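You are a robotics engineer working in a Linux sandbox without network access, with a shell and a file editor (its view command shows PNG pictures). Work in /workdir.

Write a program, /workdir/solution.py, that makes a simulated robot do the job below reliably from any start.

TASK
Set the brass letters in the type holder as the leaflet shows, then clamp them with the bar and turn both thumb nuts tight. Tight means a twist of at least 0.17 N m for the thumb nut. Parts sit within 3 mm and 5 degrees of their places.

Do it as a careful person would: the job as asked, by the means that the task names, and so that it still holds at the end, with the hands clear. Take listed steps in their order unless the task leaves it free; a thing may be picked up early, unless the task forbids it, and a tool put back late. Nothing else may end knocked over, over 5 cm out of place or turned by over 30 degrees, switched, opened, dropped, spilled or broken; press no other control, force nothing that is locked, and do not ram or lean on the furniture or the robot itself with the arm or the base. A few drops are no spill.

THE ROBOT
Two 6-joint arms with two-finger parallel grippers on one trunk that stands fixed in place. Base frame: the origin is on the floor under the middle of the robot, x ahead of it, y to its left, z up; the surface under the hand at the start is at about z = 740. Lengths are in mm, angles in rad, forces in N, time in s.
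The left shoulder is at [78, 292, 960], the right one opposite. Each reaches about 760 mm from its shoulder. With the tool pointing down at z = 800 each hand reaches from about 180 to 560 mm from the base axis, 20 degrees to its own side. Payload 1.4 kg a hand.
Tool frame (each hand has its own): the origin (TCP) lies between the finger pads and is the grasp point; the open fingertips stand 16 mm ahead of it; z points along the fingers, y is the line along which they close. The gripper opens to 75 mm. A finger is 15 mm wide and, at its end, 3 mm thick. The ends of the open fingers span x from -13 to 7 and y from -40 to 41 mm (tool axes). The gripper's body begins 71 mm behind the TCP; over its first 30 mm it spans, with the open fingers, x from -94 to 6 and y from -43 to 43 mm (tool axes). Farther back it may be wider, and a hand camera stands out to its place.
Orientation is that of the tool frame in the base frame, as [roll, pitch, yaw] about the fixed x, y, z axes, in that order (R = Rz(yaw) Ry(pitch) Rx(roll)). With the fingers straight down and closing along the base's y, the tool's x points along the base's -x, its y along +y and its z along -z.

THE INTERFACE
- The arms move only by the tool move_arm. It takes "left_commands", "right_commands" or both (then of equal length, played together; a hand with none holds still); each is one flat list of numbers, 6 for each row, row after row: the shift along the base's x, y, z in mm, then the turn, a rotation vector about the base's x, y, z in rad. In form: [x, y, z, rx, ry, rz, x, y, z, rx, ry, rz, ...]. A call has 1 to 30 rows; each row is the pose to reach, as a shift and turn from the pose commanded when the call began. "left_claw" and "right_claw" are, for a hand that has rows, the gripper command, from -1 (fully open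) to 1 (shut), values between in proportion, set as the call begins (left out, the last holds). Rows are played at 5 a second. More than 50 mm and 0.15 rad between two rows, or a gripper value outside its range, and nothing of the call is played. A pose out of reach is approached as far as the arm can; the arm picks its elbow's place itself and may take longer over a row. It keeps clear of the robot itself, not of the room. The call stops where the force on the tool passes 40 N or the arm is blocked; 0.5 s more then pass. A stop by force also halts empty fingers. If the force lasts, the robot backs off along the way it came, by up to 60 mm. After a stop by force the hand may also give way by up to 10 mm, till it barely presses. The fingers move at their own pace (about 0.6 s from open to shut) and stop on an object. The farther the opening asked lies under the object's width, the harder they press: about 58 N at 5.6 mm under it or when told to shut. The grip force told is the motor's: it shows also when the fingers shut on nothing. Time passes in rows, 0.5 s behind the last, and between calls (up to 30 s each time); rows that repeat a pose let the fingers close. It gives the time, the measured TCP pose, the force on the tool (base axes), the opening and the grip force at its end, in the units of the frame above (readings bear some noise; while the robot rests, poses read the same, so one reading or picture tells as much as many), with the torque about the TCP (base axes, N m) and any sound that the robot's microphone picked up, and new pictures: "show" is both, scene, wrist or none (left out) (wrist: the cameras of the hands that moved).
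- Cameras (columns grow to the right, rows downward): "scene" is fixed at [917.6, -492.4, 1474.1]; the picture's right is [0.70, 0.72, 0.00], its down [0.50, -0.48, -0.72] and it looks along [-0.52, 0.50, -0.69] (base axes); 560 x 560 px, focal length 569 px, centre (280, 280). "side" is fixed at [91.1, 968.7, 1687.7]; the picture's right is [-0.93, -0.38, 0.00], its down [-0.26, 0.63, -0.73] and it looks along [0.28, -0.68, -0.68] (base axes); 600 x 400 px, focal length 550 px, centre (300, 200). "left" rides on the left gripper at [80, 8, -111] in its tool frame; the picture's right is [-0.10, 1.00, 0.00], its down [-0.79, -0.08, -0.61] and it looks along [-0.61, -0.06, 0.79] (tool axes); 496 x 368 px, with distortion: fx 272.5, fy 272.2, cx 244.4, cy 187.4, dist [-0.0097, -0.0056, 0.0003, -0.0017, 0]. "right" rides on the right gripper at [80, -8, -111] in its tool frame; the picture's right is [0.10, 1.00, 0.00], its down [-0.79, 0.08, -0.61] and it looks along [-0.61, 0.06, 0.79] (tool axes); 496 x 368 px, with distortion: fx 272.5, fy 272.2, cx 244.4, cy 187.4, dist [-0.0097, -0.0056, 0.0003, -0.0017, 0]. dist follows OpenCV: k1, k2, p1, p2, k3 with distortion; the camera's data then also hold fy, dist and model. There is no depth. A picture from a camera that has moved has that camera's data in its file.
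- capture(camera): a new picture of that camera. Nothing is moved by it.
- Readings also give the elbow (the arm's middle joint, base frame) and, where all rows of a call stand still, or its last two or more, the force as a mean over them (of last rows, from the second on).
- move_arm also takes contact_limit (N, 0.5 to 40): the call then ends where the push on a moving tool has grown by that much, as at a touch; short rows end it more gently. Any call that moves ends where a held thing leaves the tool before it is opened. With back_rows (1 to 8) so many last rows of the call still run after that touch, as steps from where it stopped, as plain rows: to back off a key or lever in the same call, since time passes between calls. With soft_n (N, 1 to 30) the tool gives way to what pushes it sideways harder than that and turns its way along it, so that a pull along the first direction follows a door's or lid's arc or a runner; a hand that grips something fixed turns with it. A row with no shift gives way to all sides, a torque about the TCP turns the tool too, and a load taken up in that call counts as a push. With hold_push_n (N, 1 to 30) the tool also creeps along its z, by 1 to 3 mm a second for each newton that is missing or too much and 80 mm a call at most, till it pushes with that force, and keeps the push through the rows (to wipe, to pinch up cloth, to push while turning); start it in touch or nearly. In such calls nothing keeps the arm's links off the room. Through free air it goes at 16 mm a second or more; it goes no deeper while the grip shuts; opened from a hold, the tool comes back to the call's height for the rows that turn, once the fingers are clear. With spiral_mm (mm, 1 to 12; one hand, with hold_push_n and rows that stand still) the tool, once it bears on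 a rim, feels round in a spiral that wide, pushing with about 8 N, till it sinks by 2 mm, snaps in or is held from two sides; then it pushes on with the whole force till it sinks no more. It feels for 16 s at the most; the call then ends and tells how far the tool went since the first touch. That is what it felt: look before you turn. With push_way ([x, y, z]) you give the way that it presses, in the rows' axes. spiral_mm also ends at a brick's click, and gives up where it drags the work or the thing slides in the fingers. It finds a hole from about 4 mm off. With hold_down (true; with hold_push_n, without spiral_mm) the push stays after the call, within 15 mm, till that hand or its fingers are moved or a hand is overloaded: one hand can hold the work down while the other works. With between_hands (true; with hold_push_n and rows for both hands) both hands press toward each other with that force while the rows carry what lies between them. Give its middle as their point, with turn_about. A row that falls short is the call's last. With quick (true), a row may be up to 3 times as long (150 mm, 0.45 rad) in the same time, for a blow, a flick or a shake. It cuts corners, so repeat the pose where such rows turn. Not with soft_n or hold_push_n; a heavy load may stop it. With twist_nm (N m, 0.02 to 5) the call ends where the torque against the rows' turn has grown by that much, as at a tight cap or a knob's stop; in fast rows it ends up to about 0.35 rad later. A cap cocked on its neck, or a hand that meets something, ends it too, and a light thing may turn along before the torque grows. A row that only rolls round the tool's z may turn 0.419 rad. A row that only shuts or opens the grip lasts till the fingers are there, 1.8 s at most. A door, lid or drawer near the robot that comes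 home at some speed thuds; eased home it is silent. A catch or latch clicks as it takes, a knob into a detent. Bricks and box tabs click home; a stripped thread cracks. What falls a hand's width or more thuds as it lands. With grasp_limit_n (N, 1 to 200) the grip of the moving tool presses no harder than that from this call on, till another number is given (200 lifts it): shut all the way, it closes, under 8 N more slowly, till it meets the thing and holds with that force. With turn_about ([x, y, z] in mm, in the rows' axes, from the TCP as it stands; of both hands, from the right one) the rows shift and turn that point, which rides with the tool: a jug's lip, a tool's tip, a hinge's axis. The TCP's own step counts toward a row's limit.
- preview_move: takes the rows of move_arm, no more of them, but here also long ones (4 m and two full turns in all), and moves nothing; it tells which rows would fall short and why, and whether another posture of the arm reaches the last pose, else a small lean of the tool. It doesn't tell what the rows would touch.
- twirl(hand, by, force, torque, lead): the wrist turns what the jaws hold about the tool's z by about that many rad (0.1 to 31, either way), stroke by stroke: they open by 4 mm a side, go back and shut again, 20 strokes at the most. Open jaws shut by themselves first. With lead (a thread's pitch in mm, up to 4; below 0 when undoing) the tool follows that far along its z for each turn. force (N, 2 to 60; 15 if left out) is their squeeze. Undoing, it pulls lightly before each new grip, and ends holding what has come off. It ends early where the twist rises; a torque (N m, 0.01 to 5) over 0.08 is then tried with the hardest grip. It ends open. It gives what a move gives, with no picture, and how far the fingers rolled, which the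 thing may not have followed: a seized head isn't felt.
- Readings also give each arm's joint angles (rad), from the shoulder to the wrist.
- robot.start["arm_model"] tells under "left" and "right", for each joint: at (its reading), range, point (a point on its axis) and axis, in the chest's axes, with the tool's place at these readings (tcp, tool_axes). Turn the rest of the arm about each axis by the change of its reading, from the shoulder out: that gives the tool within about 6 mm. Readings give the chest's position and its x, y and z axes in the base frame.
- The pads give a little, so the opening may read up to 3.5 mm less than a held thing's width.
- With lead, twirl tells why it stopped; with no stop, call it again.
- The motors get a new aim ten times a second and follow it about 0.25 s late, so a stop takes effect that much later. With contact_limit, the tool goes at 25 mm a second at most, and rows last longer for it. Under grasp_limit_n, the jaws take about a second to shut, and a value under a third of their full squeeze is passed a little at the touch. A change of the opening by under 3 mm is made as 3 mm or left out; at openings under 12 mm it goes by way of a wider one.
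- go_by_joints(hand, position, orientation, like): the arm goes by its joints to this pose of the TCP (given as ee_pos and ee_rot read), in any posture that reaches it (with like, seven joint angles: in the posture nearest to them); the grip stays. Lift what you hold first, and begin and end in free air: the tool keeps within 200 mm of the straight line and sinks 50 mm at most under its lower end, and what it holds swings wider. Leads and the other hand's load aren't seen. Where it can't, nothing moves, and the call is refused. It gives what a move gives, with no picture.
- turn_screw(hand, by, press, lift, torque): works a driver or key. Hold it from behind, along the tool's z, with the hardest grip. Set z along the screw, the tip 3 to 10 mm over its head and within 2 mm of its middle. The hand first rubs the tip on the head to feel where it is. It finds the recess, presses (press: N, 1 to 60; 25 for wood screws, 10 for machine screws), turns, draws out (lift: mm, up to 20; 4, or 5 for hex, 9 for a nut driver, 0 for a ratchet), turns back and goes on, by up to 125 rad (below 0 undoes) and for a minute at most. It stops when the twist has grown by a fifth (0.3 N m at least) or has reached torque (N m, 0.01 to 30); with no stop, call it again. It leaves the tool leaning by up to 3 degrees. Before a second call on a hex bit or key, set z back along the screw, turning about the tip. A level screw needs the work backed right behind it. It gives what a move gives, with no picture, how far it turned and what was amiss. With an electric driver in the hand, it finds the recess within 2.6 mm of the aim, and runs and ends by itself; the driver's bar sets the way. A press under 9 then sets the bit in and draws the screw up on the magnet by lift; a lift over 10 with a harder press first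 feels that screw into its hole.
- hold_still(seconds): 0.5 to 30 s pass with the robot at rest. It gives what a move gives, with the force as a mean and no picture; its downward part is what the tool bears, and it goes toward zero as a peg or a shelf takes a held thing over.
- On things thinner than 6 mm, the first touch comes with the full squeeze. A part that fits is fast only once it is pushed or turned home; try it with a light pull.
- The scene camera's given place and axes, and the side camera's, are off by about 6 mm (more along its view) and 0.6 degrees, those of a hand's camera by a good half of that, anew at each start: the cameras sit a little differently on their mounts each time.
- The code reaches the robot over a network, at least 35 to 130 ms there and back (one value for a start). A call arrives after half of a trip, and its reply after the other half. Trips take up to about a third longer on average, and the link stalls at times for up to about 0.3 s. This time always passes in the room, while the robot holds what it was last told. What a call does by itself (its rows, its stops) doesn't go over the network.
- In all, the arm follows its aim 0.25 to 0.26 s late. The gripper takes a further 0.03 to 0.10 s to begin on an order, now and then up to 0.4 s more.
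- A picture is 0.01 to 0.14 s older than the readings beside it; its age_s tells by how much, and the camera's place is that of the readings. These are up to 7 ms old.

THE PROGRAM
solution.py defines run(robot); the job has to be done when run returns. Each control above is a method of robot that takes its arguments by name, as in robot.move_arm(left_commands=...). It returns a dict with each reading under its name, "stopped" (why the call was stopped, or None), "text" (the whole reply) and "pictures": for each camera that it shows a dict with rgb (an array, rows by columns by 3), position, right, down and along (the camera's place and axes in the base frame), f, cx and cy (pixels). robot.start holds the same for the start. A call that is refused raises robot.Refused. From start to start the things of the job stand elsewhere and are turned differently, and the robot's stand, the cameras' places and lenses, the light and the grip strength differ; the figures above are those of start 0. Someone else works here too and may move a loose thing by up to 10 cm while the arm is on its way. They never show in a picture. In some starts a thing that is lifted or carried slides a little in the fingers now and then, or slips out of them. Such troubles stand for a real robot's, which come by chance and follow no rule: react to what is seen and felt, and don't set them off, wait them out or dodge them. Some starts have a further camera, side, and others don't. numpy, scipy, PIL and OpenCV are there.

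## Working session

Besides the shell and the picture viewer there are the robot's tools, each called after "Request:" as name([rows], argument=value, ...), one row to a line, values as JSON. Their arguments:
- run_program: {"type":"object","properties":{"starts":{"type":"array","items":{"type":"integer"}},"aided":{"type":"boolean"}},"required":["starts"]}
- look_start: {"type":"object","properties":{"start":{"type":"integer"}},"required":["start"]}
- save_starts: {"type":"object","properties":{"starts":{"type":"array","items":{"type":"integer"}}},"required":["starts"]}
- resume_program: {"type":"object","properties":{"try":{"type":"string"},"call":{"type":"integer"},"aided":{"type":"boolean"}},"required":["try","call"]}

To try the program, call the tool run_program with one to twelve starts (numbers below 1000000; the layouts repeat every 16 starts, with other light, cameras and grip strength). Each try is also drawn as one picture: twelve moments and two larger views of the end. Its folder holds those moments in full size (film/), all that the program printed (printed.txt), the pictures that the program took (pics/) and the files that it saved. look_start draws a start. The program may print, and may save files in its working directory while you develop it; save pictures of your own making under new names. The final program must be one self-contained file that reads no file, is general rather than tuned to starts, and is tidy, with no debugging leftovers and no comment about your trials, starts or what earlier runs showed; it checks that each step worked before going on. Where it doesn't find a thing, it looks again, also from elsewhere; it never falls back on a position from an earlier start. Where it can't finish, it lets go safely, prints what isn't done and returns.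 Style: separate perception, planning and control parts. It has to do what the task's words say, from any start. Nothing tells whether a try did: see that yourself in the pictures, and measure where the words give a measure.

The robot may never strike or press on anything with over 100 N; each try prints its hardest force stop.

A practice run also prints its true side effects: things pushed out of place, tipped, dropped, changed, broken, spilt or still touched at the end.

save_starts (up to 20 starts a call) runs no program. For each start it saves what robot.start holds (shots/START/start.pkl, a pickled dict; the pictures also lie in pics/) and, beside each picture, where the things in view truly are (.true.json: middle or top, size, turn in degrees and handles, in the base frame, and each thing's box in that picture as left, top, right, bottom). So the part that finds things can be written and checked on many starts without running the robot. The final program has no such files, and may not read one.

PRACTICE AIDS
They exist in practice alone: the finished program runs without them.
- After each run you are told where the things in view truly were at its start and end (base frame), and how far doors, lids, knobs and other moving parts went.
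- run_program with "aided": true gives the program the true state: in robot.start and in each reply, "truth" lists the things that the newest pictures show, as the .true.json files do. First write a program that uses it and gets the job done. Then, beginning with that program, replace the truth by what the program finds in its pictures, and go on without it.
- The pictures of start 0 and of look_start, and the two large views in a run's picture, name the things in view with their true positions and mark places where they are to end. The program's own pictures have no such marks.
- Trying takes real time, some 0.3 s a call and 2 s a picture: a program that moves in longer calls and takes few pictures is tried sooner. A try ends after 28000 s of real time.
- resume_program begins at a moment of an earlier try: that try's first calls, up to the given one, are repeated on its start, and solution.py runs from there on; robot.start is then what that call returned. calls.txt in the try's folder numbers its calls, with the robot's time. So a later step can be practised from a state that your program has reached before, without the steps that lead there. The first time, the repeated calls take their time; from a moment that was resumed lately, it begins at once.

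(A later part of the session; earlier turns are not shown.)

```bash
cd /workdir && cat src/30_view.py
```

```text
# ======================================================================================
# Perception: pictures, edges, and where the hands and the fixtures truly are
# ======================================================================================


def camera_pose(picture):
    axes = np.array([picture["right"], picture["down"], picture["along"]]).T
    return pose(picture["position"], Rotation.from_matrix(axes).as_rotvec())


def is_blue(rgb):
    return rgb[..., 2] > 1.05 * rgb[..., 0] + 7


def is_red(rgb):
    return rgb[..., 0] - rgb[..., 1] > 3 * abs(rgb[..., 1] - rgb[..., 2]) + 0.15 * rgb[..., 0] + 8


def brassiness(rgb):
    """About 1 on brass, 0 on grey, felt and wood."""
    red, green, blue = np.moveaxis(rgb, -1, 0)
    yellow = (green - blue - 0.85 * np.maximum(red - green, 0)) / (np.minimum(green, 170) + 22)
    return np.clip((yellow - 0.045) / 0.1, 0, 1) * (red > 0.9 * green)


class View:
    """One picture of a hand's camera. `camera` and `tool` are set by the calibration."""

    def __init__(self, picture, side, opening):
        self.side, self.opening = side, opening
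        self.focal = np.array([picture["f"], picture.get("fy", picture["f"])])
        self.centre = np.array([picture["cx"], picture["cy"]]) - 0.5
        self.dist = picture.get("dist", np.zeros(5))
        rgb = cv2.GaussianBlur(np.asarray(picture["rgb"], np.float32), (0, 0), 0.6)
        some = rgb[::4, ::4].reshape(-1, 3) + 1
        grey = some[(some.min(1) > 60) & (some.max(1) < np.minimum(1.35 * some.min(1), 250))]
        cast = np.median(grey / grey.mean(1, keepdims=True), 0) if len(grey) > 200 else np.ones(3)
        self.rgb = (rgb / cast).astype(np.float32)
        self.shine = self.rgb[..., 0] + self.rgb[..., 1] - 0.6 * self.rgb[..., 2]
        self.size = np.array(rgb.shape[1::-1])
        glare = self.glare = np.minimum(rgb[..., 0], rgb[..., 1]) > 246
        self.rgb[glare, 2] = np.minimum(self.rgb[glare, 2], 0.8 * self.rgb[glare, 1])
        self.rgb[glare, 0] = self.rgb[glare, 1]
        self.brass = brassiness(self.rgb)
        self.camera = self.tool = np.eye(4)
        self.hidden = np.zeros(rgb.shape[:2], np.uint8)

    @property
    def eye(self):
        return self.camera[:3, 3]

    def _distort(self, flat):
        x, y = flat[..., 0], flat[..., 1]
        k1, k2, p1, p2 = self.dist[:4]
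        r = x * x + y * y
        radial = 1 + k1 * r + k2 * r * r
        return np.stack([x * radial + 2 * p1 * x * y + p2 * (r + 2 * x * x),
                         y * radial + 2 * p2 * x * y + p1 * (r + 2 * y * y)], -1)

    def project(self, points):
        local = (points - self.eye) @ self.camera[:3, :3]
        flat = np.clip(local[..., :2] / np.maximum(local[..., 2:], 1e-3), -2, 2)
        return self._distort(flat) * self.focal + self.centre

    def slope(self, points):
        """How the pixels of points move with the points."""
        local = (points - self.eye) @ self.camera[:3, :3]
        depth = np.maximum(local[..., 2:], 1.0)
        axes = self.camera[:3, :3].T
        return (axes[:2] - (local[..., :2] / depth)[..., None] * axes[2]) * (self.focal / depth)[..., None]

    def on_level(self, pixels, z):
        """Where the rays through pixels meet a level plane."""
        seen = flat = (np.asarray(pixels, float) - self.centre) / self.focal
        for _ in range(2):
            flat = flat + seen - self._distort(flat)
        rays = np.concatenate([flat, np.ones_like(flat[..., :1])], -1) @ self.camera[:3, :3].T
        return self.eye + rays * ((z - self.eye[2]) / np.minimum(rays[..., 2], -1e-3))[..., None]

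    def sample(self, image, pixels):
        where = pixels.reshape(-1, 2).astype(np.float32)
        count = len(where)
        where = np.resize(where, (count // 512 + 1, 512, 2))
        values = cv2.remap(image, where, None, cv2.INTER_LINEAR, borderMode=cv2.BORDER_REPLICATE)
        return values.reshape(-1, *image.shape[2:])[:count].reshape(pixels.shape[:-1] + image.shape[2:])

    def shows(self, pixels, hidden=None):
        """Whether pixels lie in the picture and are not hidden."""
        inside = ((pixels > 2) & (pixels < self.size - 3)).all(-1)
        spot = np.clip(np.round(pixels).astype(int), 0, self.size - 1)
        return inside & ((self.hidden if hidden is None else hidden)[spot[..., 1], spot[..., 0]] == 0)

    def paint(self, solids, grow=0):
        """The pixels covered by convex solids, each given by its corners."""
        mask = np.zeros_like(self.hidden)
        for corners in solids:
            if ((corners - self.eye) @ self.camera[:3, 2]).min() > 5:
                cv2.fillConvexPoly(mask, cv2.convexHull((self.project(corners) * 8).astype(np.int32)), 1, shift=3)
        return cv2.dilate(mask, np.ones((2 * grow + 1,) * 2, np.uint8)) if grow else mask

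    def trace(self, outline, reach, hidden=None):
        """Search across each point of an outline for its edge: which were found, where, and the normals."""
        pixels, slope = self.project(outline.points), self.slope(outline.points)
        along = (slope @ outline.along[..., None])[..., 0]
        normal = unit(along[:, ::-1] * (1, -1))
        normal *= np.sign(np.einsum("ni,nij,nj->n", normal, slope, outline.outward))[:, None]
        steps = np.arange(-np.ceil(reach) - 2, np.ceil(reach) + 2.1, 0.5)
        spots = pixels[:, None] + steps[:, None] * normal[:, None]
        colours, kind = self.sample(self.rgb, spots), outline.kind[:, None]
        change = (colours[:, 2:] - colours[:, :-2])[:, 3:-3]
        rise = np.where(kind < BRASS, np.einsum("nsc,nc->ns", change, EDGE_COLOURS[outline.kind % BRASS]), norm(change))
        inner, outer = colours[:, :-8], colours[:, 8:]
        fits = np.select([kind == BLUE, kind == RED, kind == BRASS],
                         [is_blue(inner) & ~is_blue(outer), is_red(colours[:, 1:-7]),
                          brassiness(inner) > brassiness(outer) + 0.3], True)
        fits = fits[:, 1:-1] & (rise[:, 1:-1] >= np.maximum(np.maximum(rise[:, 2:], rise[:, :-2]), 3))
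        rows = np.arange(len(rise))
        best = np.argmax(rise[:, 1:-1] * fits * (1 - 0.3 * (steps[5:-5] / reach) ** 2), 1)
        before, peak, after = (rise[rows, best + k] for k in range(3))
        offset = steps[5:-5][best] + 0.25 * (before - after) / np.minimum(before - 2 * peak + after, -1e-6)
        good = fits[rows, best]
        found = pixels + (good * offset)[:, None] * normal
        return good & self.shows(pixels, hidden) & self.shows(found, hidden), found, normal

    def misfit(self, points, found, normal):
        """Distances (pixels) of points from their edges, and how these change with the points."""
        return ((self.project(points) - found) * normal).sum(-1), (normal[:, None] @ self.slope(points))[:, 0]


def trust(residual, scale):
    """Weights that shut out what fits badly."""
    return 1 / (1 + (residual / scale) ** 2) ** 2


def find_patch(views, is_colour, half, z, cell, near=None, yaws=range(-24, 25, 2)):
    """Best place for a coloured rectangle on a level plane: x, y, yaw, and the share of it seen."""
    xs, ys = np.arange(60, 860, cell), np.arange(-800, 800, cell)
    points = grid(xs, ys, [z]).reshape(len(xs), len(ys), 3)
    votes, count = np.zeros((2, len(xs), len(ys)), np.float32)
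    for view in views:
        pixels = view.project(points)
        seen = view.shows(pixels)
        votes += seen * (1.4 * is_colour(view.sample(view.rgb, pixels)) - 0.4)
        count += seen
    votes /= np.maximum(count, 1)
    if near is not None:
        votes[~near(points)] = 0
    span = np.arange(-(int(norm(half) / cell) + 6), int(norm(half) / cell) + 7) * cell
    best = (0, 0, 0, -1)
    for yaw in np.multiply(yaws, DEG):
        local = abs(grid(span, span, [0]) @ spin(Z, yaw)[:3, :3])[:, :2].reshape(len(span), len(span), 2)
        inside, band = (local < half).all(-1), (local < np.add(half, 4 * cell)).all(-1)
        kernel = (inside / inside.sum() - 0.5 * (band & ~inside) / max(inside.sum(), (band & ~inside).sum()))
        score = cv2.filter2D(votes, -1, kernel.astype(np.float32), borderType=cv2.BORDER_CONSTANT)
        i, j = np.unravel_index(np.argmax(score), score.shape)
        best = max(best, (xs[i], ys[j], yaw, score[i, j]), key=lambda entry: entry[3])
    return np.array(best[:3]), best[3]


def find_stripe(view):
    """The pixels of both ends of the holder's red stripe, and whether all of it shows; None if it is not there."""
    place, share = find_patch([view], is_red, np.array([3.1, STRIPE[2]]), TABLE + RAIL, 2.0)
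    if share < 0.4:
        return None
    frame = pose((*place[:2], TABLE + RAIL), place[2] * Z)
    pixels = np.argwhere(is_red(view.rgb) & (view.hidden == 0))[:, ::-1]
    local = carry(inv(frame), view.on_level(pixels, TABLE + RAIL))
    local = local[(abs(local[:, 0]) < 9) & (abs(local[:, 1]) < STRIPE[2] + 60)]
    line, (low, high) = np.polyfit(local[:, 1], local[:, 0], 1), np.percentile(local[:, 1], [0.3, 99.7])
    along = lambda ys: view.project(carry(frame, np.c_[np.polyval(line, ys), ys, 0 * ys]))
    whole = view.shows(along(np.linspace(low - 8, high + 8, 60))).all() and 0.8 < (high - low) / STRIPE[2] / 2 < 1.2
    return along(np.array([low, high])), whole


class Calibration:
    """Least-squares estimate of the arms' errors, the cameras' mounts and the fixtures' places.

    Each arm has joint offsets, joint flex under load, backlash, a step of its base and a step of
    its camera. Each fixture (holder, left tray, right tray) has x, y and yaw.
    """

    SPREAD = np.r_[np.full(6, 2.5 * DEG), np.array([0.01, 0.1, 0.2, 0.5, 0.5, 0.5]) * DEG, np.full(6, 0.04 * DEG),
                   10, 10, 10, DEG, DEG, DEG, 4, 4, 4, np.full(3, 0.4 * DEG)]
    USUAL = np.r_[np.zeros(6), 0, 0.03, 0.02, 0.3, 0.3, 0, -0.13, -0.04, 0, -0.03, -0.07, -0.04, np.zeros(12)] * DEG
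    PART = {"left": slice(0, 30), "right": slice(30, 60)}
    EDGE_NOISE = 0.8  # pixels; neighbouring edge points err together, so more than one point's noise

    def __init__(self, chains, mounts):
        self.chains, self.mounts = chains, mounts
        self.expected = np.r_[self.USUAL, self.USUAL, np.zeros(9)]
        self.x = self.expected.copy()
        self.prior = np.diag(np.r_[self.SPREAD, self.SPREAD, np.tile([60, 60, 0.2], 3)] ** -2.0)
        self.cov = inv(self.prior)
        self.known, self.fingers_seen = [False] * 3, set()
        self.records = {side: [] for side in SIDES}

    def fixture(self, index, x=None):
        px, py, yaw = (self.x[60:] if x is None else x)[3 * index:3 * index + 3]
        return pose((px, py, TABLE), yaw * Z)

    def add_fixture(self, index, place):
        self.x[60 + 3 * index:63 + 3 * index] = self.expected[60 + 3 * index:63 + 3 * index] = place
        self.known[index] = True

    def anchor(self):
        """From now on the holder stays where it is thought to be, and all else is told relative to it."""
        self.prior[60:63, 60:63] += np.diag([1e4, 1e4, 1e8])
        self.expected[60:63] = self.x[60:63]
        self.solve()

    def mount(self, side):
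        return nudge(self.mounts[side], self.x[self.PART[side]][24:])

    def _stand(self, side):
        base = pose(self.chains[side].base)
        return nudge(base, self.x[self.PART[side]][18:24]) @ inv(base)

    def _error(self, side, q, lash):
        x, torque = self.x[self.PART[side]], self.chains[side].mechanics(q)[2]
        return x[:6] + x[6:12] * torque + x[12:18] * lash, torque

    def tool(self, side, q, lash=0.0):
        """The true tool pose at these joint readings."""
        return self._stand(side) @ self.chains[side].tool(q + self._error(side, q, lash)[0])

    def joints(self, side, tool):
        """The joint readings at which the tool truly has this pose (NaN if out of reach)."""
        q = self.chains[side].joints(inv(self._stand(side)) @ tool)
        rough = np.nan_to_num(q) - self.x[self.PART[side]][:6]
        return q - self._error(side, rough, 0.0)[0]

    def _predict(self, side, q, lash):
        """Camera poses, their derivatives by the arm's unknowns, and the scatter of single poses."""
        error, torque = self._error(side, q, lash)
        tool, jacobian, _ = self.chains[side].mechanics(q + error)
        tool = self._stand(side) @ tool
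        camera = tool @ self.mount(side)

        def relay(origin):
            turning = np.broadcast_to(np.eye(6)[3:], q.shape[:-1] + (3, 6))
            return np.concatenate([lever(camera[..., :3, 3] - origin), turning], -2)

        joints = relay(tool[..., :3, 3]) @ jacobian
        mount = np.zeros_like(joints)
        mount[..., :3, :3] = mount[..., 3:, 3:] = tool[..., :3, :3]
        basis = np.concatenate([joints, joints * torque[..., None, :], joints * lash[..., None, :],
                                relay(self.chains[side].base), mount], -1)
        scatter = joints @ np.swapaxes(joints, -1, -2) * (0.08 * DEG) ** 2
        return camera, basis, scatter + np.diag(np.repeat([0.3, 0.04 * DEG], 3) ** 2)

    def _place(self, view, camera):
        view.camera, view.tool = camera, camera @ inv(self.mount(view.side))

    def foresee(self, view, q, lash):
        """Give a view the camera pose that the readings alone suggest."""
        self._place(view, self._predict(view.side, q, lash)[0])
        solids = [carry(view.tool, solid) for solid in hand_solids(view.opening)]
        view.hidden = view.paint(solids, 2 if view.side in self.fingers_seen else 12)

    def locate(self, view, q, lash, covers=(), hint=None):
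        """Fit a view to the fixtures' edges and learn from it. Gives the number of edge points that fit.

        covers are solids that may hide edges; hint pairs points of the holder with their rough pixels.
        """
        self.foresee(view, q, lash)
        start, basis, scatter = self._predict(view.side, q, lash)
        link = np.zeros((15, 69))
        link[:6, self.PART[view.side]], link[6:, 60:] = basis, np.eye(9)
        cov = link @ self.cov @ link.T
        cov[:6, :6] += scatter
        prior, z = inv(cov), np.zeros(15)
        hidden = view.hidden | view.paint(covers, 3) | cv2.dilate((view.brass > 0.9).astype(np.uint8), None)

        def equations(index, local, found, normal):
            place = self.fixture(index, self.x[60:] + z[6:])
            points = carry(place, local)
            residual, slope = view.misfit(points, found, normal)
            rows = np.zeros((len(points), 15))
            rows[:, :6] = -np.einsum("ni,nij->nj", slope, lever(points - view.eye))
            moves = lever(points - place[:3, 3])[..., [0, 1, 5]]
            rows[:, 6 + 3 * index:9 + 3 * index] = np.einsum("ni,nij->nj", slope, moves)
            return residual, rows

        def improve(matches, scale, noise):
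            for _ in range(3):
                residual, rows = map(np.concatenate, zip(*(equations(*match) for match in matches)))
                weight = trust(residual, scale) / noise ** 2
                info, pull = rows.T @ (rows * weight[:, None]), rows.T @ (weight * residual)
                step = -np.linalg.solve(info + prior, pull + prior @ z)
                z[:] += step
                self._place(view, nudge(start, z[:6]))
            return residual, info, pull + info @ step

        if hint is not None:
            improve([(0, *hint, np.tile(axis, (len(hint[0]), 1))) for axis in np.eye(2)], 500.0, 3.0)
        reaches = (12, 7, 4, 2.5) if hint is not None or len(self.records[view.side]) < 12 else (6, 3, 2)
        for reach in reaches:
            matches, expected = [], 0
            for index in np.flatnonzero(self.known):
                local = FIXTURE_OUTLINES[index]
                outline = local.at(self.fixture(index, self.x[60:] + z[6:]))
                sight = unit(view.eye - outline.points)
                facing = (sight * outline.outward).sum(1)
                clear = np.select([outline.kind == DARK, outline.kind == LIGHT], [facing < -0.03, facing > 0.2], True)
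                keep = clear & (sight[:, 2] > 0.3) & ((outline.kind >= BLUE) | (reach < 7))
                good, found, normal = view.trace(outline[keep], reach, hidden)
                matches.append((index, local.points[keep][good], found[good], normal[good]))
                expected += view.shows(view.project(outline.points[keep]), hidden).sum()
            if sum(len(match[1]) for match in matches) < 15:
                self._place(view, start)
                return 0
            residual, info, pull = improve(matches, max(0.7, reach / 2.5), max(self.EDGE_NOISE, reach / 3))
        fitting = int((abs(residual) < 1).sum())
        if fitting < 0.58 * expected or z @ prior @ z > 150:
            self._place(view, start)
            return 0
        values, vectors = np.linalg.eigh(info)
        strong = values > 1e-4
        root = (vectors * np.sqrt(values * strong)).T
        target = -(vectors.T @ pull) * strong / np.sqrt(np.maximum(values, 1e-4))
        soften = inv(np.linalg.cholesky(np.eye(15) + root[:, :6] @ scatter @ root[:, :6].T))
        self.records[view.side].append((q, lash, view.camera, self.x[60:] + z[6:], soften @ root, soften @ target))
        self.solve()
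        self._place(view, view.camera)
        return fitting

    def fit_fingers(self, view):
        """Learn from the fingertips in a view how the camera sits on the hand."""
        local, part = finger_outline(view.opening), self.PART[view.side]
        index = np.arange(part.start + 24, part.stop)
        prior, step, nothing = inv(self.cov[np.ix_(index, index)]), np.zeros(6), 0 * view.hidden
        for reach in (14, 8, 4, 2, 2):
            view.camera = nudge(self.mounts[view.side], self.x[index] + step)
            good, found, normal = view.trace(local, reach, nothing)
            residual, slope = view.misfit(local.points[good], found[good], normal[good])
            rows = -np.einsum("ni,nij->nj", slope, lever(local.points[good] - view.eye))
            weight = trust(residual, reach) / self.EDGE_NOISE ** 2
            info = rows.T @ (rows * weight[:, None])
            step = step - np.linalg.solve(info + prior, rows.T @ (weight * residual) + prior @ step)
        if (abs(residual) < 1).sum() < 0.7 * len(local.points):
            return False
        total = self.prior @ self.expected
        total[index] += (info + prior) @ step + info @ self.x[index]
        self.prior[np.ix_(index, index)] += info
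        self.expected = np.linalg.solve(self.prior, total)
        self.fingers_seen.add(view.side)
        self.solve()
        return True

    def solve(self):
        for _ in range(2):
            info, pull = self.prior.copy(), self.prior @ (self.x - self.expected)
            for side, records in self.records.items():
                if not records:
                    continue
                q, lash, camera, fixtures, root, target = map(np.array, zip(*records))
                predicted, basis, _ = self._predict(side, q, lash)
                away = np.concatenate([gap(predicted, camera), self.x[60:] - fixtures], 1)
                residual = (root @ away[..., None])[..., 0] - target
                rows = np.zeros((len(q), 15, 69))
                rows[..., self.PART[side]], rows[..., 60:] = root[..., :6] @ basis, root[..., 6:]
                weight = np.ones(len(q)) if len(q) < 4 else 1 / (1 + (residual ** 2).sum(1) / 30)
                rows, residual = rows * weight[:, None, None] ** 0.5, residual * weight[:, None] ** 0.5
                rows = rows.reshape(-1, 69)
                info, pull = info + rows.T @ rows, pull + rows.T @ residual.ravel()
            self.cov = inv(info)
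            self.x = self.x - self.cov @ pull
```

```bash
cd /workdir && cat src/35_fit.py
```

```text
# ======================================================================================
# Perception: reading and fitting single parts
# ======================================================================================


def pieces_of(kind, place):
    return [carry(place, piece) for piece in SHAPES[kind].pieces]


@lru_cache(maxsize=4000)
def draw_face(kind, slant, blur):
    """The top and the walls of a face's relief as seen aslant, and the grid on which they are given."""
    slant, top = np.array(slant), ink(kind)
    level, relief = (NUT_HEIGHT, 0.0) if kind == "nut" else (TYPE_HEIGHT, TYPE_HEIGHT - BODY_HEIGHT)
    walls = np.max([np.roll(top, np.round(slant * relief * k / 3 / GRAIN).astype(int), (0, 1)) for k in range(4)], 0)
    span = np.arange(-12, 13) * GRAIN / blur
    offsets = grid(span, span)
    kernel = np.exp(-0.5 * ((offsets @ inv(np.eye(2) + np.outer(slant, slant))) * offsets).sum(1))
    drawn = cv2.filter2D(np.dstack([top, walls - top]), -1, (kernel / kernel.sum()).reshape(len(span), -1))
    half = (7.5, 7.5) if kind == "nut" else (BODY_DEPTH / 2 - 1.4, WIDTHS[kind] / 2 - 1.4)
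    xs, ys = (3 * (np.arange(-int(h / CELL), int(h / CELL) + 1) + round(s * relief / CELL)) for h, s in zip(half, slant))
    drawn = drawn[np.ix_((xs + SHEET).clip(0, 2 * SHEET), (ys + SHEET).clip(0, 2 * SHEET))]
    return drawn[..., 0], drawn[..., 1], grid(xs * GRAIN, ys * GRAIN, [level]).astype(np.float32)


def face_sight(view, place):
    """How a view sees the face of a part: the cosine, the slant, and the blur in mm."""
    sight = carry(inv(place), view.eye) - 25 * Z
    slant = np.round(10 * sight[:2] / max(sight[2], 0.25 * norm(sight))) / 10
    return unit(sight)[2], tuple(slant), round(0.95 * norm(sight) / view.focal[0], 1)


def evidence(kind, likeness):
    """How strongly a likeness speaks for a kind; a narrow glyph explains less than a wide one."""
    return -np.log(1.03 - max(likeness, 0) ** 2) * WIDTHS.get(kind, 18.0) ** 0.5


def read_face(view, place, reach, kinds, turns, hidden=None):
    """Search the plane of a face for glyphs. Gives for each kind its likeness and pose, the best first."""
    span = np.arange(-int((reach + 14) / CELL), int((reach + 14) / CELL) + 1) * CELL
    plane = grid(span, span, [NUT_HEIGHT if "nut" in kinds else TYPE_HEIGHT])
    best = {kind: (kind, -1.0, place) for kind in kinds}
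    for frame in place @ spin(Z, np.asarray(turns, float)):
        pixels = view.project(carry(frame, plane))
        patch = view.sample(view.shine, pixels).reshape(len(span), -1)
        unseen = cv2.blur((~view.shows(pixels, hidden)).reshape(patch.shape).astype(np.float32), (19, 19)) > 0.15
        for kind in kinds:
            top, walls, points = draw_face(kind, *face_sight(view, frame)[1:])
            score = cv2.matchTemplate(patch, top + 0.5 * walls, cv2.TM_CCOEFF_NORMED)
            i, j = np.array(top.shape) // 2
            xs, ys = span[i:-i] - points[:, 0].mean(), span[j:-j] - points[:, 1].mean()
            score[unseen[i:-i, j:-j] | (np.hypot(xs[:, None], ys) > reach)] = -1
            row, column = np.unravel_index(np.argmax(score), score.shape)
            if score[row, column] > best[kind][1]:
                best[kind] = kind, float(score[row, column]), frame @ pose((xs[row], ys[column], 0))
    return sorted(best.values(), key=lambda entry: -evidence(*entry[:2]))


def face_equations(view, kind, place, hidden):
    """The likeness of a face, and points on it with their misfits, slopes and weights; None if it is not seen."""
    cosine, slant, blur = face_sight(view, place)
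    if cosine < 0.25:
        return None
    top, walls, local = draw_face(kind, slant, blur)
    blur /= cosine ** 0.5
    inset = np.c_[local[:, :2] - local[0, :2], local[-1, :2] - local[:, :2]]
    rim = np.exp(-0.5 * ((inset + 0.5) / (blur + 0.2)) ** 2)  # stray light from the face's four edges
    points = carry(place, local)
    pixels = view.project(points)
    seen = view.shows(pixels, hidden)
    if seen.mean() < 0.65:
        return None
    top, walls, local, rim, points, pixels = (a[seen] for a in (top.ravel(), walls.ravel(), local, rim, points, pixels))
    values = view.sample(view.shine, pixels).astype(float)
    gains = np.linalg.lstsq(np.c_[top, walls, top ** 0, rim], values, rcond=1e-3)[0]
    shade = top + walls * np.clip(gains[1] / max(gains[0], 1), 0, 0.9)
    lit = np.c_[shade, top ** 0, shade[:, None] * local[:, :2]]
    model = lit @ np.linalg.lstsq(lit, values, rcond=1e-3)[0] if kind == "nut" else shade  # a nut's sheen is uneven
    likeness = float(np.corrcoef(model + 1e-4 * shade, values + 1e-4 * shade)[0, 1] * np.sign(gains[0]) ** (kind == "nut"))
    gradient = np.stack([view.sample(view.shine, pixels + d) - view.sample(view.shine, pixels - d)
                         for d in np.eye(2) / 2], -1)
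    centre = carry(place, SHAPES[kind].middle)
    rows = np.einsum("ni,nij->nj", (gradient[:, None] @ view.slope(points))[:, 0], lever(points - centre))
    basis = np.linalg.qr(np.c_[lit, rim])[0]
    rest, rows = values - basis @ (basis.T @ values), rows - basis @ (basis.T @ rows)
    noise = rest.std() + 1e-3
    return likeness, rest, rows, trust(rest, 4 * noise) * (0.25 / blur / noise) ** 2


def passage(origins, ways, low, high):
    """Where lines enter and leave a box; they miss it if they would leave before they enter."""
    ends = np.sort((np.array([low, high])[:, None] - origins) / (ways + 1e-9), 0)
    return ends[0].max(-1), ends[1].min(-1)


def silhouette(view, kind, place):
    """The edges along which a part stands out from its background."""
    shape = SHAPES[kind]
    sight = unit(carry(inv(place), view.eye) - shape.points)
    first, second = (sight * shape.first).sum(1), (sight * shape.second).sum(1)
    keep = first * second < 0
    if kind in WIDTHS:  # a block's face is dark, and brass behind brass shows no edge
        keep &= (shape.points[:, 2] < BODY_HEIGHT - 0.01) | (sight[:, 2] < 0)
    outward = unit(shape.first * abs(second)[:, None] + shape.second * abs(first)[:, None])
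    if kind in WIDTHS:
        for low, high in shape.boxes:
            keep &= np.greater(*passage(shape.points + 0.5 * outward, sight, low, high))
    return Outline(shape.points - 0.4 * outward, shape.along, outward, np.full(len(keep), BRASS))[keep].at(place)


@dataclass
class Fit:
    """A part's pose in a view, with how well its face and its outline agree there (NaN: not seen)."""

    kind: str
    pose: np.ndarray
    face: float
    outline: float


FREE = np.diag([6, 6, 6, 0.2, 0.2, 0.2])
LEVEL = np.diag([6, 6, 0, 0, 0, 0.2])


def fit_part(view, kind, place, spread, masks=(None, None), reaches=(4, 3, 2, 2, 2), face=True):
    """Refine a part's pose from its face and its outline.

    The columns of spread are the steps, about the part's middle, by which the pose may be off.
    The masks hold the pixels that cannot show the face, and those that cannot show the outline.
    """
    middle = pose(SHAPES[kind].middle)
    start, z = place @ middle, np.zeros(spread.shape[1])
    for reach in reaches:
        outline = silhouette(view, kind, place)
        expected = view.shows(view.project(outline.points), masks[1]).sum()
        good, found, normal = view.trace(outline, reach, masks[1])
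        misfit, slope = view.misfit(outline.points[good], found[good], normal[good])
        rows = np.einsum("ni,nij->nj", slope, lever(outline.points[good] - carry(place, SHAPES[kind].middle)))
        parts = [(misfit, rows, trust(misfit, max(1.2, reach / 1.5)) / 1.5 ** 2)]
        glyph = face_equations(view, kind, place, masks[0]) if face else None
        residual, rows, weight = map(np.concatenate, zip(*parts, *([glyph[1:]] if glyph else [])))
        rows = rows @ spread
        z = z - np.linalg.solve(rows.T @ (rows * weight[:, None]) + np.eye(len(z)), rows.T @ (weight * residual) + z)
        place = nudge(start, spread @ z) @ inv(middle)
    share = trust(misfit, 2.0).sum() / expected if expected > 10 else np.nan
    return Fit(kind, place, glyph[0] if glyph else np.nan, share)


def cover(view, kind, place, masks):
    """How much of a part's picture is brass, how much of a band round it, and how much of it shows."""
    body = view.paint(pieces_of(kind, place))
    band = (cv2.dilate(body, np.ones((7, 7), np.uint8)) > body) & (masks[1] == 0)
    inside = (body > 0) & (masks[0] == 0)
    showing = view.shows(view.project(carry(place, SHAPES[kind].points)), masks[0]).mean()
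    return view.brass[inside].sum() / max(inside.sum(), 1), view.brass[band].sum() / max(band.sum(), 1), showing


def agreement(view, fit, masks):
    """How well the brass in a view agrees with a fit; a block's face is to be mostly dark."""
    face, glaring = 0 * view.hidden, 0.0
    if fit.kind in WIDTHS and face_sight(view, fit.pose)[0] > 0.15:
        face = view.paint([carry(fit.pose, grid([-9, 9], np.multiply([-0.5, 0.5], WIDTHS[fit.kind]), [BODY_HEIGHT]))])
        shown = face > masks[0]
        glaring = max(view.brass[shown].sum() / (shown.sum() + 30) - 0.65, 0)
    inside, round_it, _ = cover(view, fit.kind, fit.pose, (masks[0] | face, masks[1]))
    return (np.nan_to_num(fit.outline) + inside - round_it - glaring) / 2


def match_outlines(view, guesses, reach, blocked):
    """Shift each guess (kind, pose) over the table to where its picture covers the brass best; best first."""
    centre = view.project(carry(guesses[0][1], SHAPES[guesses[0][0]].middle))
    scale = view.focal[0] / norm(guesses[0][1][:3, 3] - view.eye)
    small, large = int(24 * scale) + 4, int((24 + reach) * scale) + 4
    window = lambda image, half: cv2.getRectSubPix(image, (2 * half + 1,) * 2, tuple(map(float, np.round(centre))))
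    votes = window(((2 * view.brass - 1) * (blocked == 0)).astype(np.float32), large)
    found = []
    for kind, place in guesses:
        body = window(view.paint(pieces_of(kind, place)), small)
        band = cv2.dilate(body, np.ones((5, 5), np.uint8)) - body
        score = cv2.matchTemplate(votes, (body - 0.5 * band).astype(np.float32), cv2.TM_CCORR)
        shift = np.array(np.unravel_index(np.argmax(score), score.shape))[::-1] - (large - small)
        middle = carry(place, SHAPES[kind].middle)
        found.append((score.max(), kind, shifted(place, view.on_level(view.project(middle) + shift, middle[2]) - middle)))
    return [entry[1:] for entry in sorted(found, key=lambda entry: -entry[0])]


def edge_support(views, masks, outline, shifts):
    """For each shift of an outline, how well the edges in some views run along it: up to 1, NaN if it is not seen."""
    total = count = 0
    for view, mask in zip(views, masks):
        pixels = view.project(outline.points + shifts[:, None])
        along = unit((view.slope(outline.points) @ outline.along[..., None])[..., 0])
        across, lengthwise = (norm(view.sample(view.rgb, pixels + way) - view.sample(view.rgb, pixels - way))
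                              for way in (along[:, ::-1] * (1, -1), along))
        seen = view.shows(pixels, mask)
        total, count = total + ((across - lengthwise) / (across + lengthwise + 15) * seen).sum(1), count + seen.sum(1)
    return np.where(count > 9, total / np.maximum(count, 0.4 * len(outline.points)), np.nan)


def fit_edges(views, masks, edges, place, spread, reaches):
    """Refine the pose of a body's edges in several views at once. Gives it and the share of them that was found."""
    z, start = np.zeros(spread.shape[1]), place
    for reach in reaches:
        outline, parts, expected = edges.at(place), [], 0
        for view, mask in zip(views, masks):
            expected += view.shows(view.project(outline.points), mask).sum()
            good, found, normal = view.trace(outline, reach, mask)
            misfit, slope = view.misfit(outline.points[good], found[good], normal[good])
            parts.append((misfit, np.einsum("ni,nij->nj", slope, lever(outline.points[good] - place[:3, 3]))))
        misfit, rows = map(np.concatenate, zip(*parts))
        rows, weight = rows @ spread, trust(misfit, max(1.0, reach / 1.5))
        z = z - np.linalg.solve(rows.T @ (rows * weight[:, None]) + np.eye(len(z)), rows.T @ (weight * misfit) + z)
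        place = nudge(start, spread @ z)
    return place, trust(misfit, 2.0).sum() / expected if expected > 20 else np.nan


def fit_bar(views, masks, place, spread, slide, reaches=(8, 5, 3, 2)):
    """Fit the bar's sides, then slide it along them to where its ends and holes show. These count as its face.

    The spread is given in the bar's own axes.
    """
    place, share = fit_edges(views, masks, BAR_SIDES, place, np.kron(np.eye(2), place[:3, :3]) * spread, reaches)
    shifts = np.outer(np.arange(-slide, slide + 0.1, 0.5), place[:3, 1])
    support = edge_support(views, masks, BAR_MARKS.at(place), shifts)
    best = np.argmax(np.nan_to_num(support) - 0.002 * norm(shifts))
    return Fit("bar", shifted(place, shifts[best] * (support[best] > 0.3)), support[best], share)


def find_bar_end(views, place, hole):
    """Search views from two sides for one end of the bar, near where a pose has it. Gives its hole, or None."""
    masks, middle = [view.hidden for view in views], pose(-hole)
    sides, marks = (edges[norm(edges.points - hole) < 30].at(middle) for edges in (BAR_SIDES, BAR_MARKS))
    place = place @ pose(hole)
    across = grid(np.arange(-18, 18.1, 0.75), [0], np.arange(-21, 21.1, 1.5)) @ place[:3, :3].T
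    support = np.nan_to_num(edge_support(views, masks, sides.at(place), across))
    best = np.argsort(-support)[:40]
    along = np.outer(np.arange(-30, 30.1, 0.75), place[:3, 1])
    shifts = (across[best, None] + along).reshape(-1, 3)
    total = np.repeat(support[best], len(along)) + np.nan_to_num(edge_support(views, masks, marks.at(place), shifts))
    spread = np.kron(np.eye(2), place[:3, :3]) * [1.5, 1.5, 2, 0.01, 0.01, 0.02]
    place, share = fit_edges(views, masks, sides + marks, shifted(place, shifts[np.argmax(total)]), spread, (2, 2, 2))
    DBG.append((total.max(), support.max(), share))
    return place[:3, 3] if total.max() > 0.8 and share > 0.55 else None
DBG=[]
```

```bash
cd /workdir && cat src/45_world.py
```

```text
# ======================================================================================
# Perception: keeping track of the parts
# ======================================================================================


@dataclass(eq=False)
class Thing:
    """A loose part. While its face has not been read, its kind is a guess from its outline."""

    kind: str
    pose: np.ndarray
    read: bool = False
    sure: bool = False  # its face was read in a close and clear view
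    grain: float = 9.0  # mm a pixel in the view that gave its pose
    seen: int = 0  # the number of the view that last showed it
    looks: int = 0
    done: bool = False
    views: list = field(default_factory=list)
    barred: list = field(default_factory=list)  # hands and grasps that failed on it where it is

    @property
    def middle(self):
        return carry(self.pose, SHAPES[self.kind].middle)

    @property
    def upright(self):
        return self.pose[2, 2] > 0.99

    def solids(self):
        return [box(self.pose, low, high) for low, high in SHAPES[self.kind].boxes]


class World:
    """What the program believes about the table."""

    def __init__(self, start):
        self.chains = {side: Chain(start, side) for side in SIDES}
        mounts = {}
        for side in SIDES:
            turn = Rotation.from_euler("xyz", start[f"{side}_ee_rot"]).as_rotvec()
            mounts[side] = inv(pose(start[f"{side}_ee_pos"], turn)) @ camera_pose(start["pictures"][side])
        self.calibration = Calibration(self.chains, mounts)
        self.things = []
        self.views = 0
        self.lost = None  # where a part last went missing
        self.doubt = False  # a part that was set may have been upset since

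    @property
    def holder(self):
        return self.calibration.fixture(0)

    def pieces(self):
        return [piece for thing in self.things for piece in pieces_of(thing.kind, thing.pose)]

    def walls(self):
        """The tall things that stand still."""
        return robot_solids(self.chains) + (leaflet_solids(self.holder) if self.calibration.known[0] else [])

    def space(self, without=(), holder=True):
        solids = self.walls()
        if self.calibration.known[0] and holder:
            solids.append(box(self.holder, (-HOLDER_HALF[0], -HOLDER_HALF[1], 0), (*HOLDER_HALF, SPINE)))
            solids += [box(self.holder, (-3, y - 3, 0), (3, y + 3, STUD_TOP)) for y in (-STUD_Y, STUD_Y)]
        for index in (1, 2):
            if self.calibration.known[index]:
                solids.append(box(self.calibration.fixture(index), (*np.negative(TRAY_HALF), 0), (*TRAY_HALF, FELT - TABLE)))
        if self.calibration.known[2]:
            solids += [box(self.calibration.fixture(2), (x - 6, -100, 0), (x + 6, -50, 16)) for x in (-60, 60)]
        return Space(solids + [solid for thing in self.things if thing not in without for solid in thing.solids()])

    def grounds(self, point):
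        """The heights of the level tops that a part with its middle over this point may rest on."""
        local = abs(carry(inv(self.holder), point))[:2]
        if (local < HOLDER_HALF).all():
            return [TABLE + FLOOR, TABLE + RAIL] if local[1] < ROWS[0][2] else [TABLE + RAIL]
        for index in (1, 2):
            local = abs(carry(inv(self.calibration.fixture(index)), point))[:2]
            if self.calibration.known[index] and (local < TRAY_HALF).all():
                return [FELT]
        return [TABLE]

    def on_table(self, points):
        local = (points - self.holder[:3, 3]) @ self.holder[:3, :3]
        behind = (local[..., 0] > 146) & (abs(local[..., 1] + 38) < 215)
        return (local[..., 0] > -235) & (local[..., 0] < 260) & (abs(local[..., 1]) < 560) & ~behind

    def in_sight(self, view, point):
        """Whether a point lies over the table, with no wall between it and the camera."""
        for place, half in self.walls():
            eye, end = carry(inv(place), np.array([view.eye, point]))
            enter, leave = passage(eye[None], end - eye, -half, half)
            if max(enter[0], 0) < min(leave[0], 1):
                return False
        return bool(self.on_table(point))

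    def masks(self, view, point, thing=None):
        """The pixels that other things hide in front of a point, and those that they take up at all."""
        others = [other for other in self.things if other is not thing and other.kind != "lump"
                  and (other.kind == "bar" or unit(other.middle - view.eye) @ unit(point - view.eye) > 0.9)]
        nearer = [other for other in others if other.kind != "bar"
                  and norm((other.middle - view.eye)[:2]) < norm((point - view.eye)[:2])]
        paint = lambda things, grow: view.paint([p for t in things for p in pieces_of(t.kind, t.pose)], grow)
        return view.hidden | paint(nearer, 0), view.hidden | paint(others, 2)

    def lower(self, view, kind, place, height):
        """Move a part along the line of sight till its lowest corner is at this height."""
        ray = carry(place, SHAPES[kind].middle * (1, 1, 1.6)) - view.eye
        return shifted(place, ray * (height - carry(place, SHAPES[kind].corners)[:, 2].min()) / min(ray[2], -1.0))

    def refine(self, view, kind, place, masks, face=True):
        """Fit a part freely; if it then nearly rests on a level top, make it rest there."""
        fit = fit_part(view, kind, place, FREE, masks, face=face)
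        ups = RESTS[:, 2, :3] @ fit.pose[:3, :3].T
        up = ups[np.argmax(ups[:, 2])]
        low = carry(fit.pose, SHAPES[kind].corners)[:, 2].min()
        vague = 1 + 2 * (kind == "nut")  # a disc tells little of its distance and its tilt
        if up[2] < np.cos((7 + 3 * vague) * DEG):
            for height in (TABLE, FELT):  # it leans on something, with its lowest corner on the ground
                laid = self.lower(view, kind, fit.pose, height)
                foot = min(carry(laid, SHAPES[kind].corners), key=lambda corner: corner[2])
                if abs(height - low) < 6 * vague ** 1.4 and height in self.grounds(foot):
                    fit.pose = laid
                    break
            return fit
        centre = pose(SHAPES[kind].middle * (1, 1, 1.6))
        place = nudge(fit.pose @ centre, np.r_[0, 0, 0, np.cross(up, Z)]) @ inv(centre)
        for height in sorted((TABLE, TABLE + FLOOR, FELT, TABLE + RAIL), key=lambda height: abs(height - low)):
            laid = self.lower(view, kind, place, height)
            close = abs(height - low) < 0.03 * vague * norm(laid[:3, 3] - view.eye) + 2
            if close and height in self.grounds(carry(laid, SHAPES[kind].middle)):
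                return fit_part(view, kind, laid, LEVEL, masks, (2, 2, 2), face)
        return fit

    def read(self, view, faces, reach, turns, masks, kinds=tuple(WIDTHS), least=0.935):
        """The best fit of a glyph or a nut near any of these poses of a face; None if nothing fits."""
        guesses = [guess for place in faces if face_sight(view, place)[0] > 0.35
                   for guess in read_face(view, place, reach, kinds, turns, masks[0])[:4] if guess[1] > 0.55]
        fits = [self.refine(view, kind, place, masks) for kind, _, place in guesses]
        backed = lambda fit: fit.outline > 0.7 and fit.kind != "nut" and self.grain(view, fit.pose) < 1.25
        fits = [fit for fit in fits if fit.face > least - 0.04 * backed(fit)
                and not fit.outline < 0.15 + 0.3 * (fit.kind == "nut") and cover(view, fit.kind, fit.pose, masks)[0] > 0.15]
        return max(fits, key=lambda fit: evidence(fit.kind, fit.face), default=None)

    def guess(self, view, thing, masks):
        """The lying block or tilted nut whose outline agrees best with all close views of a thing."""
        ground = self.grounds(thing.middle)[-1]
        laid = lambda kind, rest, yaws, z=ground: [
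            (kind, place) for place in resting(kind, spin(Z, np.multiply(yaws, DEG)) @ rest, thing.middle, z)]
        lying = [guess for kind in "ILTV" for rest in RESTS[[1, 3]] for guess in laid(kind, rest, range(0, 360, 15))]
        on_face = [guess for kind in "ILTV" for guess in laid(kind, RESTS[5], range(0, 180, 20))]
        nuts = laid("nut", RESTS[0], [0]) + laid("nut", RESTS[1], range(0, 180, 20))
        nuts += [guess for tilt in (22, 38) for guess in laid("nut", spin(X, tilt * DEG), range(0, 360, 30), TABLE)]
        guesses = [(thing.kind, thing.pose)] * (thing.kind != "lump") + match_outlines(view, lying, 14, masks[1])[:7]
        flip = lambda kind, place: nudge(place @ pose(SHAPES[kind].middle), np.pi * np.eye(6)[5]) @ pose(-SHAPES[kind].middle)
        guesses += [(kind, flip(kind, place)) for kind, place in guesses[:4]]
        guesses += match_outlines(view, on_face, 14, masks[1])[:2] + match_outlines(view, nuts, 14, masks[1])[:5]
        thing.views = thing.views[-3:] + [view]
        all_masks, scored = [self.masks(seen, thing.middle, thing) for seen in thing.views], []
        for kind, place in guesses:
            scores = []
            for seen, seen_masks in zip(thing.views, all_masks):
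                fit = fit_part(seen, kind, place, LEVEL, seen_masks, (4, 2, 2), face=False)
                scores.append(agreement(seen, fit, seen_masks))
                place = fit.pose
            scored.append((np.mean(scores), kind, place))
        return sorted(scored, key=lambda entry: -entry[0])

    def identify(self, view, thing):
        """Try to tell what an unread thing is."""
        masks, ground = self.masks(view, thing.middle, thing), self.grounds(thing.middle)[-1]
        under = lambda height: pose(view.on_level(view.project(thing.middle), ground + 0.6 * height) * (1, 1, 0) + ground * Z)
        fit = self.read(view, [under(NUT_HEIGHT)], 14, [0], masks, ("nut",))
        fit = fit or self.read(view, [under(TYPE_HEIGHT)], 18, np.arange(0, 360, 15) * DEG, masks)
        if not fit and norm(thing.middle - view.eye) < 240:
            guesses = self.guess(view, thing, masks)
            ends = [place @ end for _, kind, place in guesses[:4] if kind != "nut" and abs(place[2, 2]) < 0.5
                    for end in (np.eye(4), pose(BODY_HEIGHT * Z, np.pi * X))]
            fit = self.read(view, ends, 8, np.arange(4) * np.pi / 2, masks)
            nuts = [place for _, kind, place in guesses[:3] if kind == "nut"]
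            fit = fit or self.read(view, nuts, 6, [0], masks, ("nut",))
            score, thing.kind, thing.pose = guesses[0]
            if score < 0.5:
                thing.kind, thing.pose = "lump", resting("lump", RESTS[0], thing.middle, ground)
        if fit:
            self.take(thing, view, fit)

    def take(self, thing, view, fit):
        thing.kind, thing.pose, thing.read, thing.views = fit.kind, fit.pose, True, []
        thing.grain, thing.seen = self.grain(view, fit.pose), self.views
        thing.sure |= thing.grain < 1.1 and fit.face > 0.96

    @staticmethod
    def grain(view, place):
        return norm(place[:3, 3] - view.eye) / view.focal[0] / max(face_sight(view, place)[0], 0.3) ** 0.5

    def follow(self, view, thing):
        """Check a known thing against a view. Tells whether it is still there."""
        masks = self.masks(view, thing.middle, thing)
        inside, _, showing = cover(view, thing.kind, thing.pose, masks)
        if showing < 0.8:
            return True
        if inside < 0.08:
            return False
        if thing.done:
            return True
        if not thing.read:
            self.identify(view, thing)
            thing.seen = self.views
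            return True
        grain, cosine = self.grain(view, thing.pose), face_sight(view, thing.pose)[0]
        if cosine > 0.4 and grain < 1.3:
            kinds = (thing.kind,) if thing.sure or thing.kind == "nut" or grain > 1.1 * thing.grain else tuple(WIDTHS)
            fit = self.read(view, [thing.pose], 6, [0], masks, kinds, 0.68 if thing.sure else 0.935)  # shadows dull it
            better = grain < max(1.3 * thing.grain, 0.8)
            if fit and fit.face > 0.85 and (better or norm(fit.pose[:3, 3] - thing.pose[:3, 3]) > 5):
                self.take(thing, view, fit)
            return bool(fit) or showing < 0.97 or cosine < 0.6
        if not thing.upright and norm(thing.middle - view.eye) < 220:
            fit = self.refine(view, thing.kind, thing.pose, masks, face=False)
            if fit.outline > 0.55:
                thing.pose, thing.seen = fit.pose, self.views
            return not fit.outline < 0.25
        return True

    def discover(self, view):
        """Add the brass in a view that no known thing explains."""
        tried = []
        for _ in range(20):
            known = view.paint(self.pieces() + tried, 4)
            loose = ((view.brass > 0.6) & ~view.glare & (known == 0) & (view.hidden == 0)).astype(np.uint8)
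            loose = cv2.morphologyEx(cv2.morphologyEx(loose, cv2.MORPH_OPEN, np.ones((2, 2))), cv2.MORPH_CLOSE, np.ones((5, 5)))
            depth = cv2.distanceTransform(np.pad(loose, 1), cv2.DIST_L2, 3)[1:-1, 1:-1]
            count, labels, stats, centres = cv2.connectedComponentsWithStats(loose)
            blobs = []
            for label in range(1, count):
                own = depth * (labels == label)
                core = np.argwhere(own > 0.7 * own.max())[:, ::-1]
                pixel = core[np.argmin(norm(core - centres[label]))]
                point = view.on_level(pixel, TABLE + 18)
                scale = norm(point - view.eye) / view.focal[0]
                if (own.max() * scale > 4.5 and 130 < stats[label, 4] * scale ** 2 < 5000 and scale < 1.35
                        and unit(view.eye - point)[2] > 0.55 and self.in_sight(view, point)):
                    blobs.append((scale, point))
            blobs = [blob for blob in blobs if all(norm((blob[1] - thing.middle)[:2]) > 14 for thing in self.things)]
            if not blobs:
                return
            point = min(blobs, key=lambda blob: blob[0])[1]
            thing = Thing("lump", resting("lump", RESTS[0], point, self.grounds(point)[-1]), seen=self.views)
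            tried += pieces_of(thing.kind, thing.pose)
            self.things.append(thing)
            self.identify(view, thing)
            self.merge(thing)
            if thing in self.things:
                tried.pop()

    def find_bar(self, views):
        """Search views for a bright strip with the bar's outline."""
        steel = lambda rgb: np.minimum(rgb.min(-1), 170) / 170 * ~is_blue(rgb)
        on_tray = lambda points: (abs(carry(inv(self.calibration.fixture(2)), points)[..., :2]) < TRAY_HALF).all(-1)
        for near, height in ((on_tray, FELT + 8), (self.on_table, FELT), (self.on_table, TABLE + RAIL + 12)):
            tried = []
            for _ in range(3):
                fresh = lambda points: near(points) & np.all([depth_in(points, solid) > 0 for solid in tried], 0)
                found, _ = find_patch(views, steel, np.array(BAR_HALF), height + BAR_HEIGHT, 3.0, fresh, range(0, 180, 3))
                place = pose((*found[:2], height), found[2] * Z)
                fit = fit_bar(views, place, self.bar_spread(place, 3.0), [view.hidden for view in views], (12, 8, 5, 3, 2))
                if fit.outline > 0.66:
                    self.things = [thing for thing in self.things if thing.kind != "bar"] + [Thing("bar", fit.pose, True)]
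                    return self.things[-1]
                tried.append(box(place, (-25, -160, -50), (25, 160, 50)))
        return None

    @staticmethod
    def bar_spread(place, scale):
        return np.kron(np.eye(2), place[:3, :3]) * [3, 3, 2, 0.01, 0.001, 0.02] * scale

    def follow_bar(self, view, bar):
        """Check the bar against a view. Tells whether it is still there."""
        mask = view.hidden | view.paint([piece for thing in self.things if thing is not bar and thing.middle[2] > bar.middle[2]
                                         for piece in pieces_of(thing.kind, thing.pose)], 1)
        if view.shows(view.project(carry(bar.pose, BAR_OUTLINE.points)), mask).mean() < 0.35:
            return True
        fit = fit_bar([view], bar.pose, self.bar_spread(bar.pose, 1.0) * [1, 1, 0.5, 0.3, 1, 1], [mask])
        if fit.outline > 0.6:
            bar.pose = fit.pose
        return not fit.outline < 0.4

    def holes(self, bar):
        """Where the bar's holes are in the holder, the right one first."""
        holes = carry(inv(self.holder) @ bar.pose, STUDS)
        return holes[np.argsort(holes[:, 1])]

    def fit_laid_bar(self, views, bar):
        """Fit the bar over the studs, each end on top of its stud or down it. Tells whether it is there."""
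        fit_from = lambda holes, freedom: fit_bar(
            views, self.holder @ bar_between(*holes), self.bar_spread(self.holder, 1.0) * freedom,
            [view.hidden for view in views], edges=BAR_ENDS)
        fits = [fit_from(holes * (1, 1, 0) + np.outer(heights, Z), [1, 1, 1, 1, 0, 1])
                for heights in grid(*[(BAR_SEAT, STUD_TOP)] * 2) for holes in (STUDS, self.holes(bar))]
        best = max(fits, key=lambda fit: np.nan_to_num(fit.outline))
        if not best.outline > 0.6:
            return False
        holes = self.holes(best)
        for height in (BAR_SEAT, STUD_TOP):
            holes[abs(holes[:, 2] - height) < 3.5, 2] = height
        bar.pose = fit_from(holes, [1, 1, 0, 0, 0, 1]).pose
        return True

    def nut_height(self, view, end):
        """The height of the underside of a nut on a stud; None if the view shows no nut there."""
        masks, spread = (view.hidden, view.hidden), np.diag([0.5, 0.5, 5, 0, 0, 0])
        fits = [fit_part(view, "nut", self.holder @ pose(STUDS[end] + height * Z), spread, masks, (5, 3, 2, 2), False)
                for height in np.arange(CLAMPED - 2, STUD_TOP + 2, 3)]
        fit = max(fits, key=lambda fit: agreement(view, fit, masks))
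        return fit.pose[2, 3] - TABLE if agreement(view, fit, masks) > 0.5 else None

    def find_held(self, view, thing):
        """Where a held part sits between the fingers; None if it does not show.

        The picture tells little along the line of sight, so the grasp is trusted unless the part has clearly slid.
        """
        axes, masks = np.kron(np.eye(2), view.tool[:3, :3]), (view.hidden, view.hidden)
        snug = axes * [0.8, 0.3, 0.8, 0.006, 0.015, 0.006]
        slid = np.c_[axes * [1.5, 0.3, 1.5, 0.006, 0.08, 0.006], axes[:, [0, 2]] @ axes[2, [0, 2]] * 4]
        if thing.kind == "bar":
            fit = fit_bar([view], thing.pose, axes * [3, 0.3, 1, 0.006, 0.03, 0.006], [view.hidden])
            return fit if fit.outline > 0.5 else None
        if not thing.read:
            return None
        shows = lambda fit: fit.face > 0.88 or (fit.outline > 0.4 and not fit.face < 0.7)
        fit = fit_part(view, thing.kind, thing.pose, snug, masks, (5, 3, 2, 2))
        if shows(fit) and norm(gap(fit.pose, thing.pose)[:3]) < 2.5:
            return fit
        starts = [thing.pose]
        if face_sight(view, thing.pose)[0] > 0.35:
            starts.append(read_face(view, thing.pose, 9, (thing.kind,), [0], view.hidden)[0][2])
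        fits = [fit_part(view, thing.kind, start, slid, masks, (8, 5, 3, 2, 2)) for start in starts]
        fit = max(fits, key=lambda fit: np.nan_to_num(fit.face) + 0.1 * np.nan_to_num(fit.outline))
        return fit if shows(fit) else None

    def pinpoint(self, view, thing):
        """A thing's pose as it stands to the camera of this view, trusting the picture more than the heights."""
        if thing.kind == "bar":
            spread = self.bar_spread(thing.pose, 0.7) * [1, 1, 0, 0, 0, 0.5]
            fit = fit_bar([view], thing.pose, spread, [view.hidden], (5, 3, 2), BAR_ENDS)
            return fit.pose if fit.outline > 0.6 else thing.pose
        masks = self.masks(view, thing.middle, thing)
        fit = fit_part(view, thing.kind, thing.pose, np.diag([4, 4, 1.5, 0.01, 0.01, 0.08]), masks, (3, 2, 2), thing.read)
        return fit.pose if fit.face > 0.8 or fit.outline > 0.5 else thing.pose

    def on_holder(self, thing):
        """Whether a part reaches over the holder, or stands hard by its slots."""
        points = abs(carry(inv(self.holder) @ thing.pose, SHAPES[thing.kind].points))
        return bool((points[:, :2] < np.add(HOLDER_HALF, (4, 0))).all(1).any())

    def stands(self, view, kind, place):
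        """Whether a view shows this letter within the tolerance of this pose."""
        if face_sight(view, place)[0] < 0.35:
            return False
        _, likeness, found = read_face(view, place, 6, (kind,), [0], view.hidden)[0]
        fit = fit_part(view, kind, found, LEVEL, (view.hidden, 1 + view.hidden), (2, 2, 2))
        error = gap(fit.pose, place)
        return fit.face > 0.85 and norm(error[:3]) < 2.8 and norm(error[3:]) < 5 * DEG

    def crowded(self, place, kind):
        """Whether a part at this pose would meet another."""
        points = carry(place, SHAPES[kind].points)
        return any(depth_in(points, solid).min() < 4 for thing in self.things for solid in thing.solids())

    def settled(self, thing):
        """The pose to which a part falls that was let go on an edge."""
        turn = shifted(thing.pose, -thing.pose[:3, 3])
        ups = RESTS[:, 2, :3] @ turn[:3, :3].T
        axis = np.cross(ups[np.argmax(ups[:, 2])], Z)
        fallen = thing.middle + 17 * np.cross(axis, Z)
        return resting(thing.kind, spin(unit(axis), np.arcsin(norm(axis))) @ turn, fallen, self.grounds(fallen)[0])

    def merge(self, thing):
        """Of things that take up the same place, keep one that is set, or else this one."""
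        clashes = lambda a, b: b.kind != "bar" and norm(a.middle - b.middle) < (23 if "lump" in (a.kind, b.kind) else 13)
        if any(other.done and clashes(thing, other) for other in self.things):
            self.things.remove(thing)
        else:
            reach = lambda other: 22 if other.kind == "lump" and thing.read else 11
            self.things = [other for other in self.things if other is thing or other.done or other.kind == "bar"
                           or norm((other.middle - thing.middle)[:2]) > reach(other)]

    def observe(self, view):
        """Bring the things up to date with a view."""
        self.views += 1
        for thing in sorted(self.things, key=lambda thing: (not thing.read, norm(thing.middle - view.eye))):
            near = norm(thing.middle - view.eye) < 370 and unit(view.eye - thing.middle)[2] > 0.35
            if thing not in self.things or not near or thing.kind == "bar" and (thing.done or self.on_holder(thing)):
                continue
            if view.shows(view.project(thing.middle)) and self.in_sight(view, thing.middle):
                there = self.follow_bar(view, thing) if thing.kind == "bar" else self.follow(view, thing)
                if thing.done:
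                    self.doubt |= not there
                elif not there:
                    self.things.remove(thing)
                    self.lost = thing.middle if thing.read else self.lost
                elif thing.seen == self.views:
                    self.merge(thing)
        self.discover(view)
```

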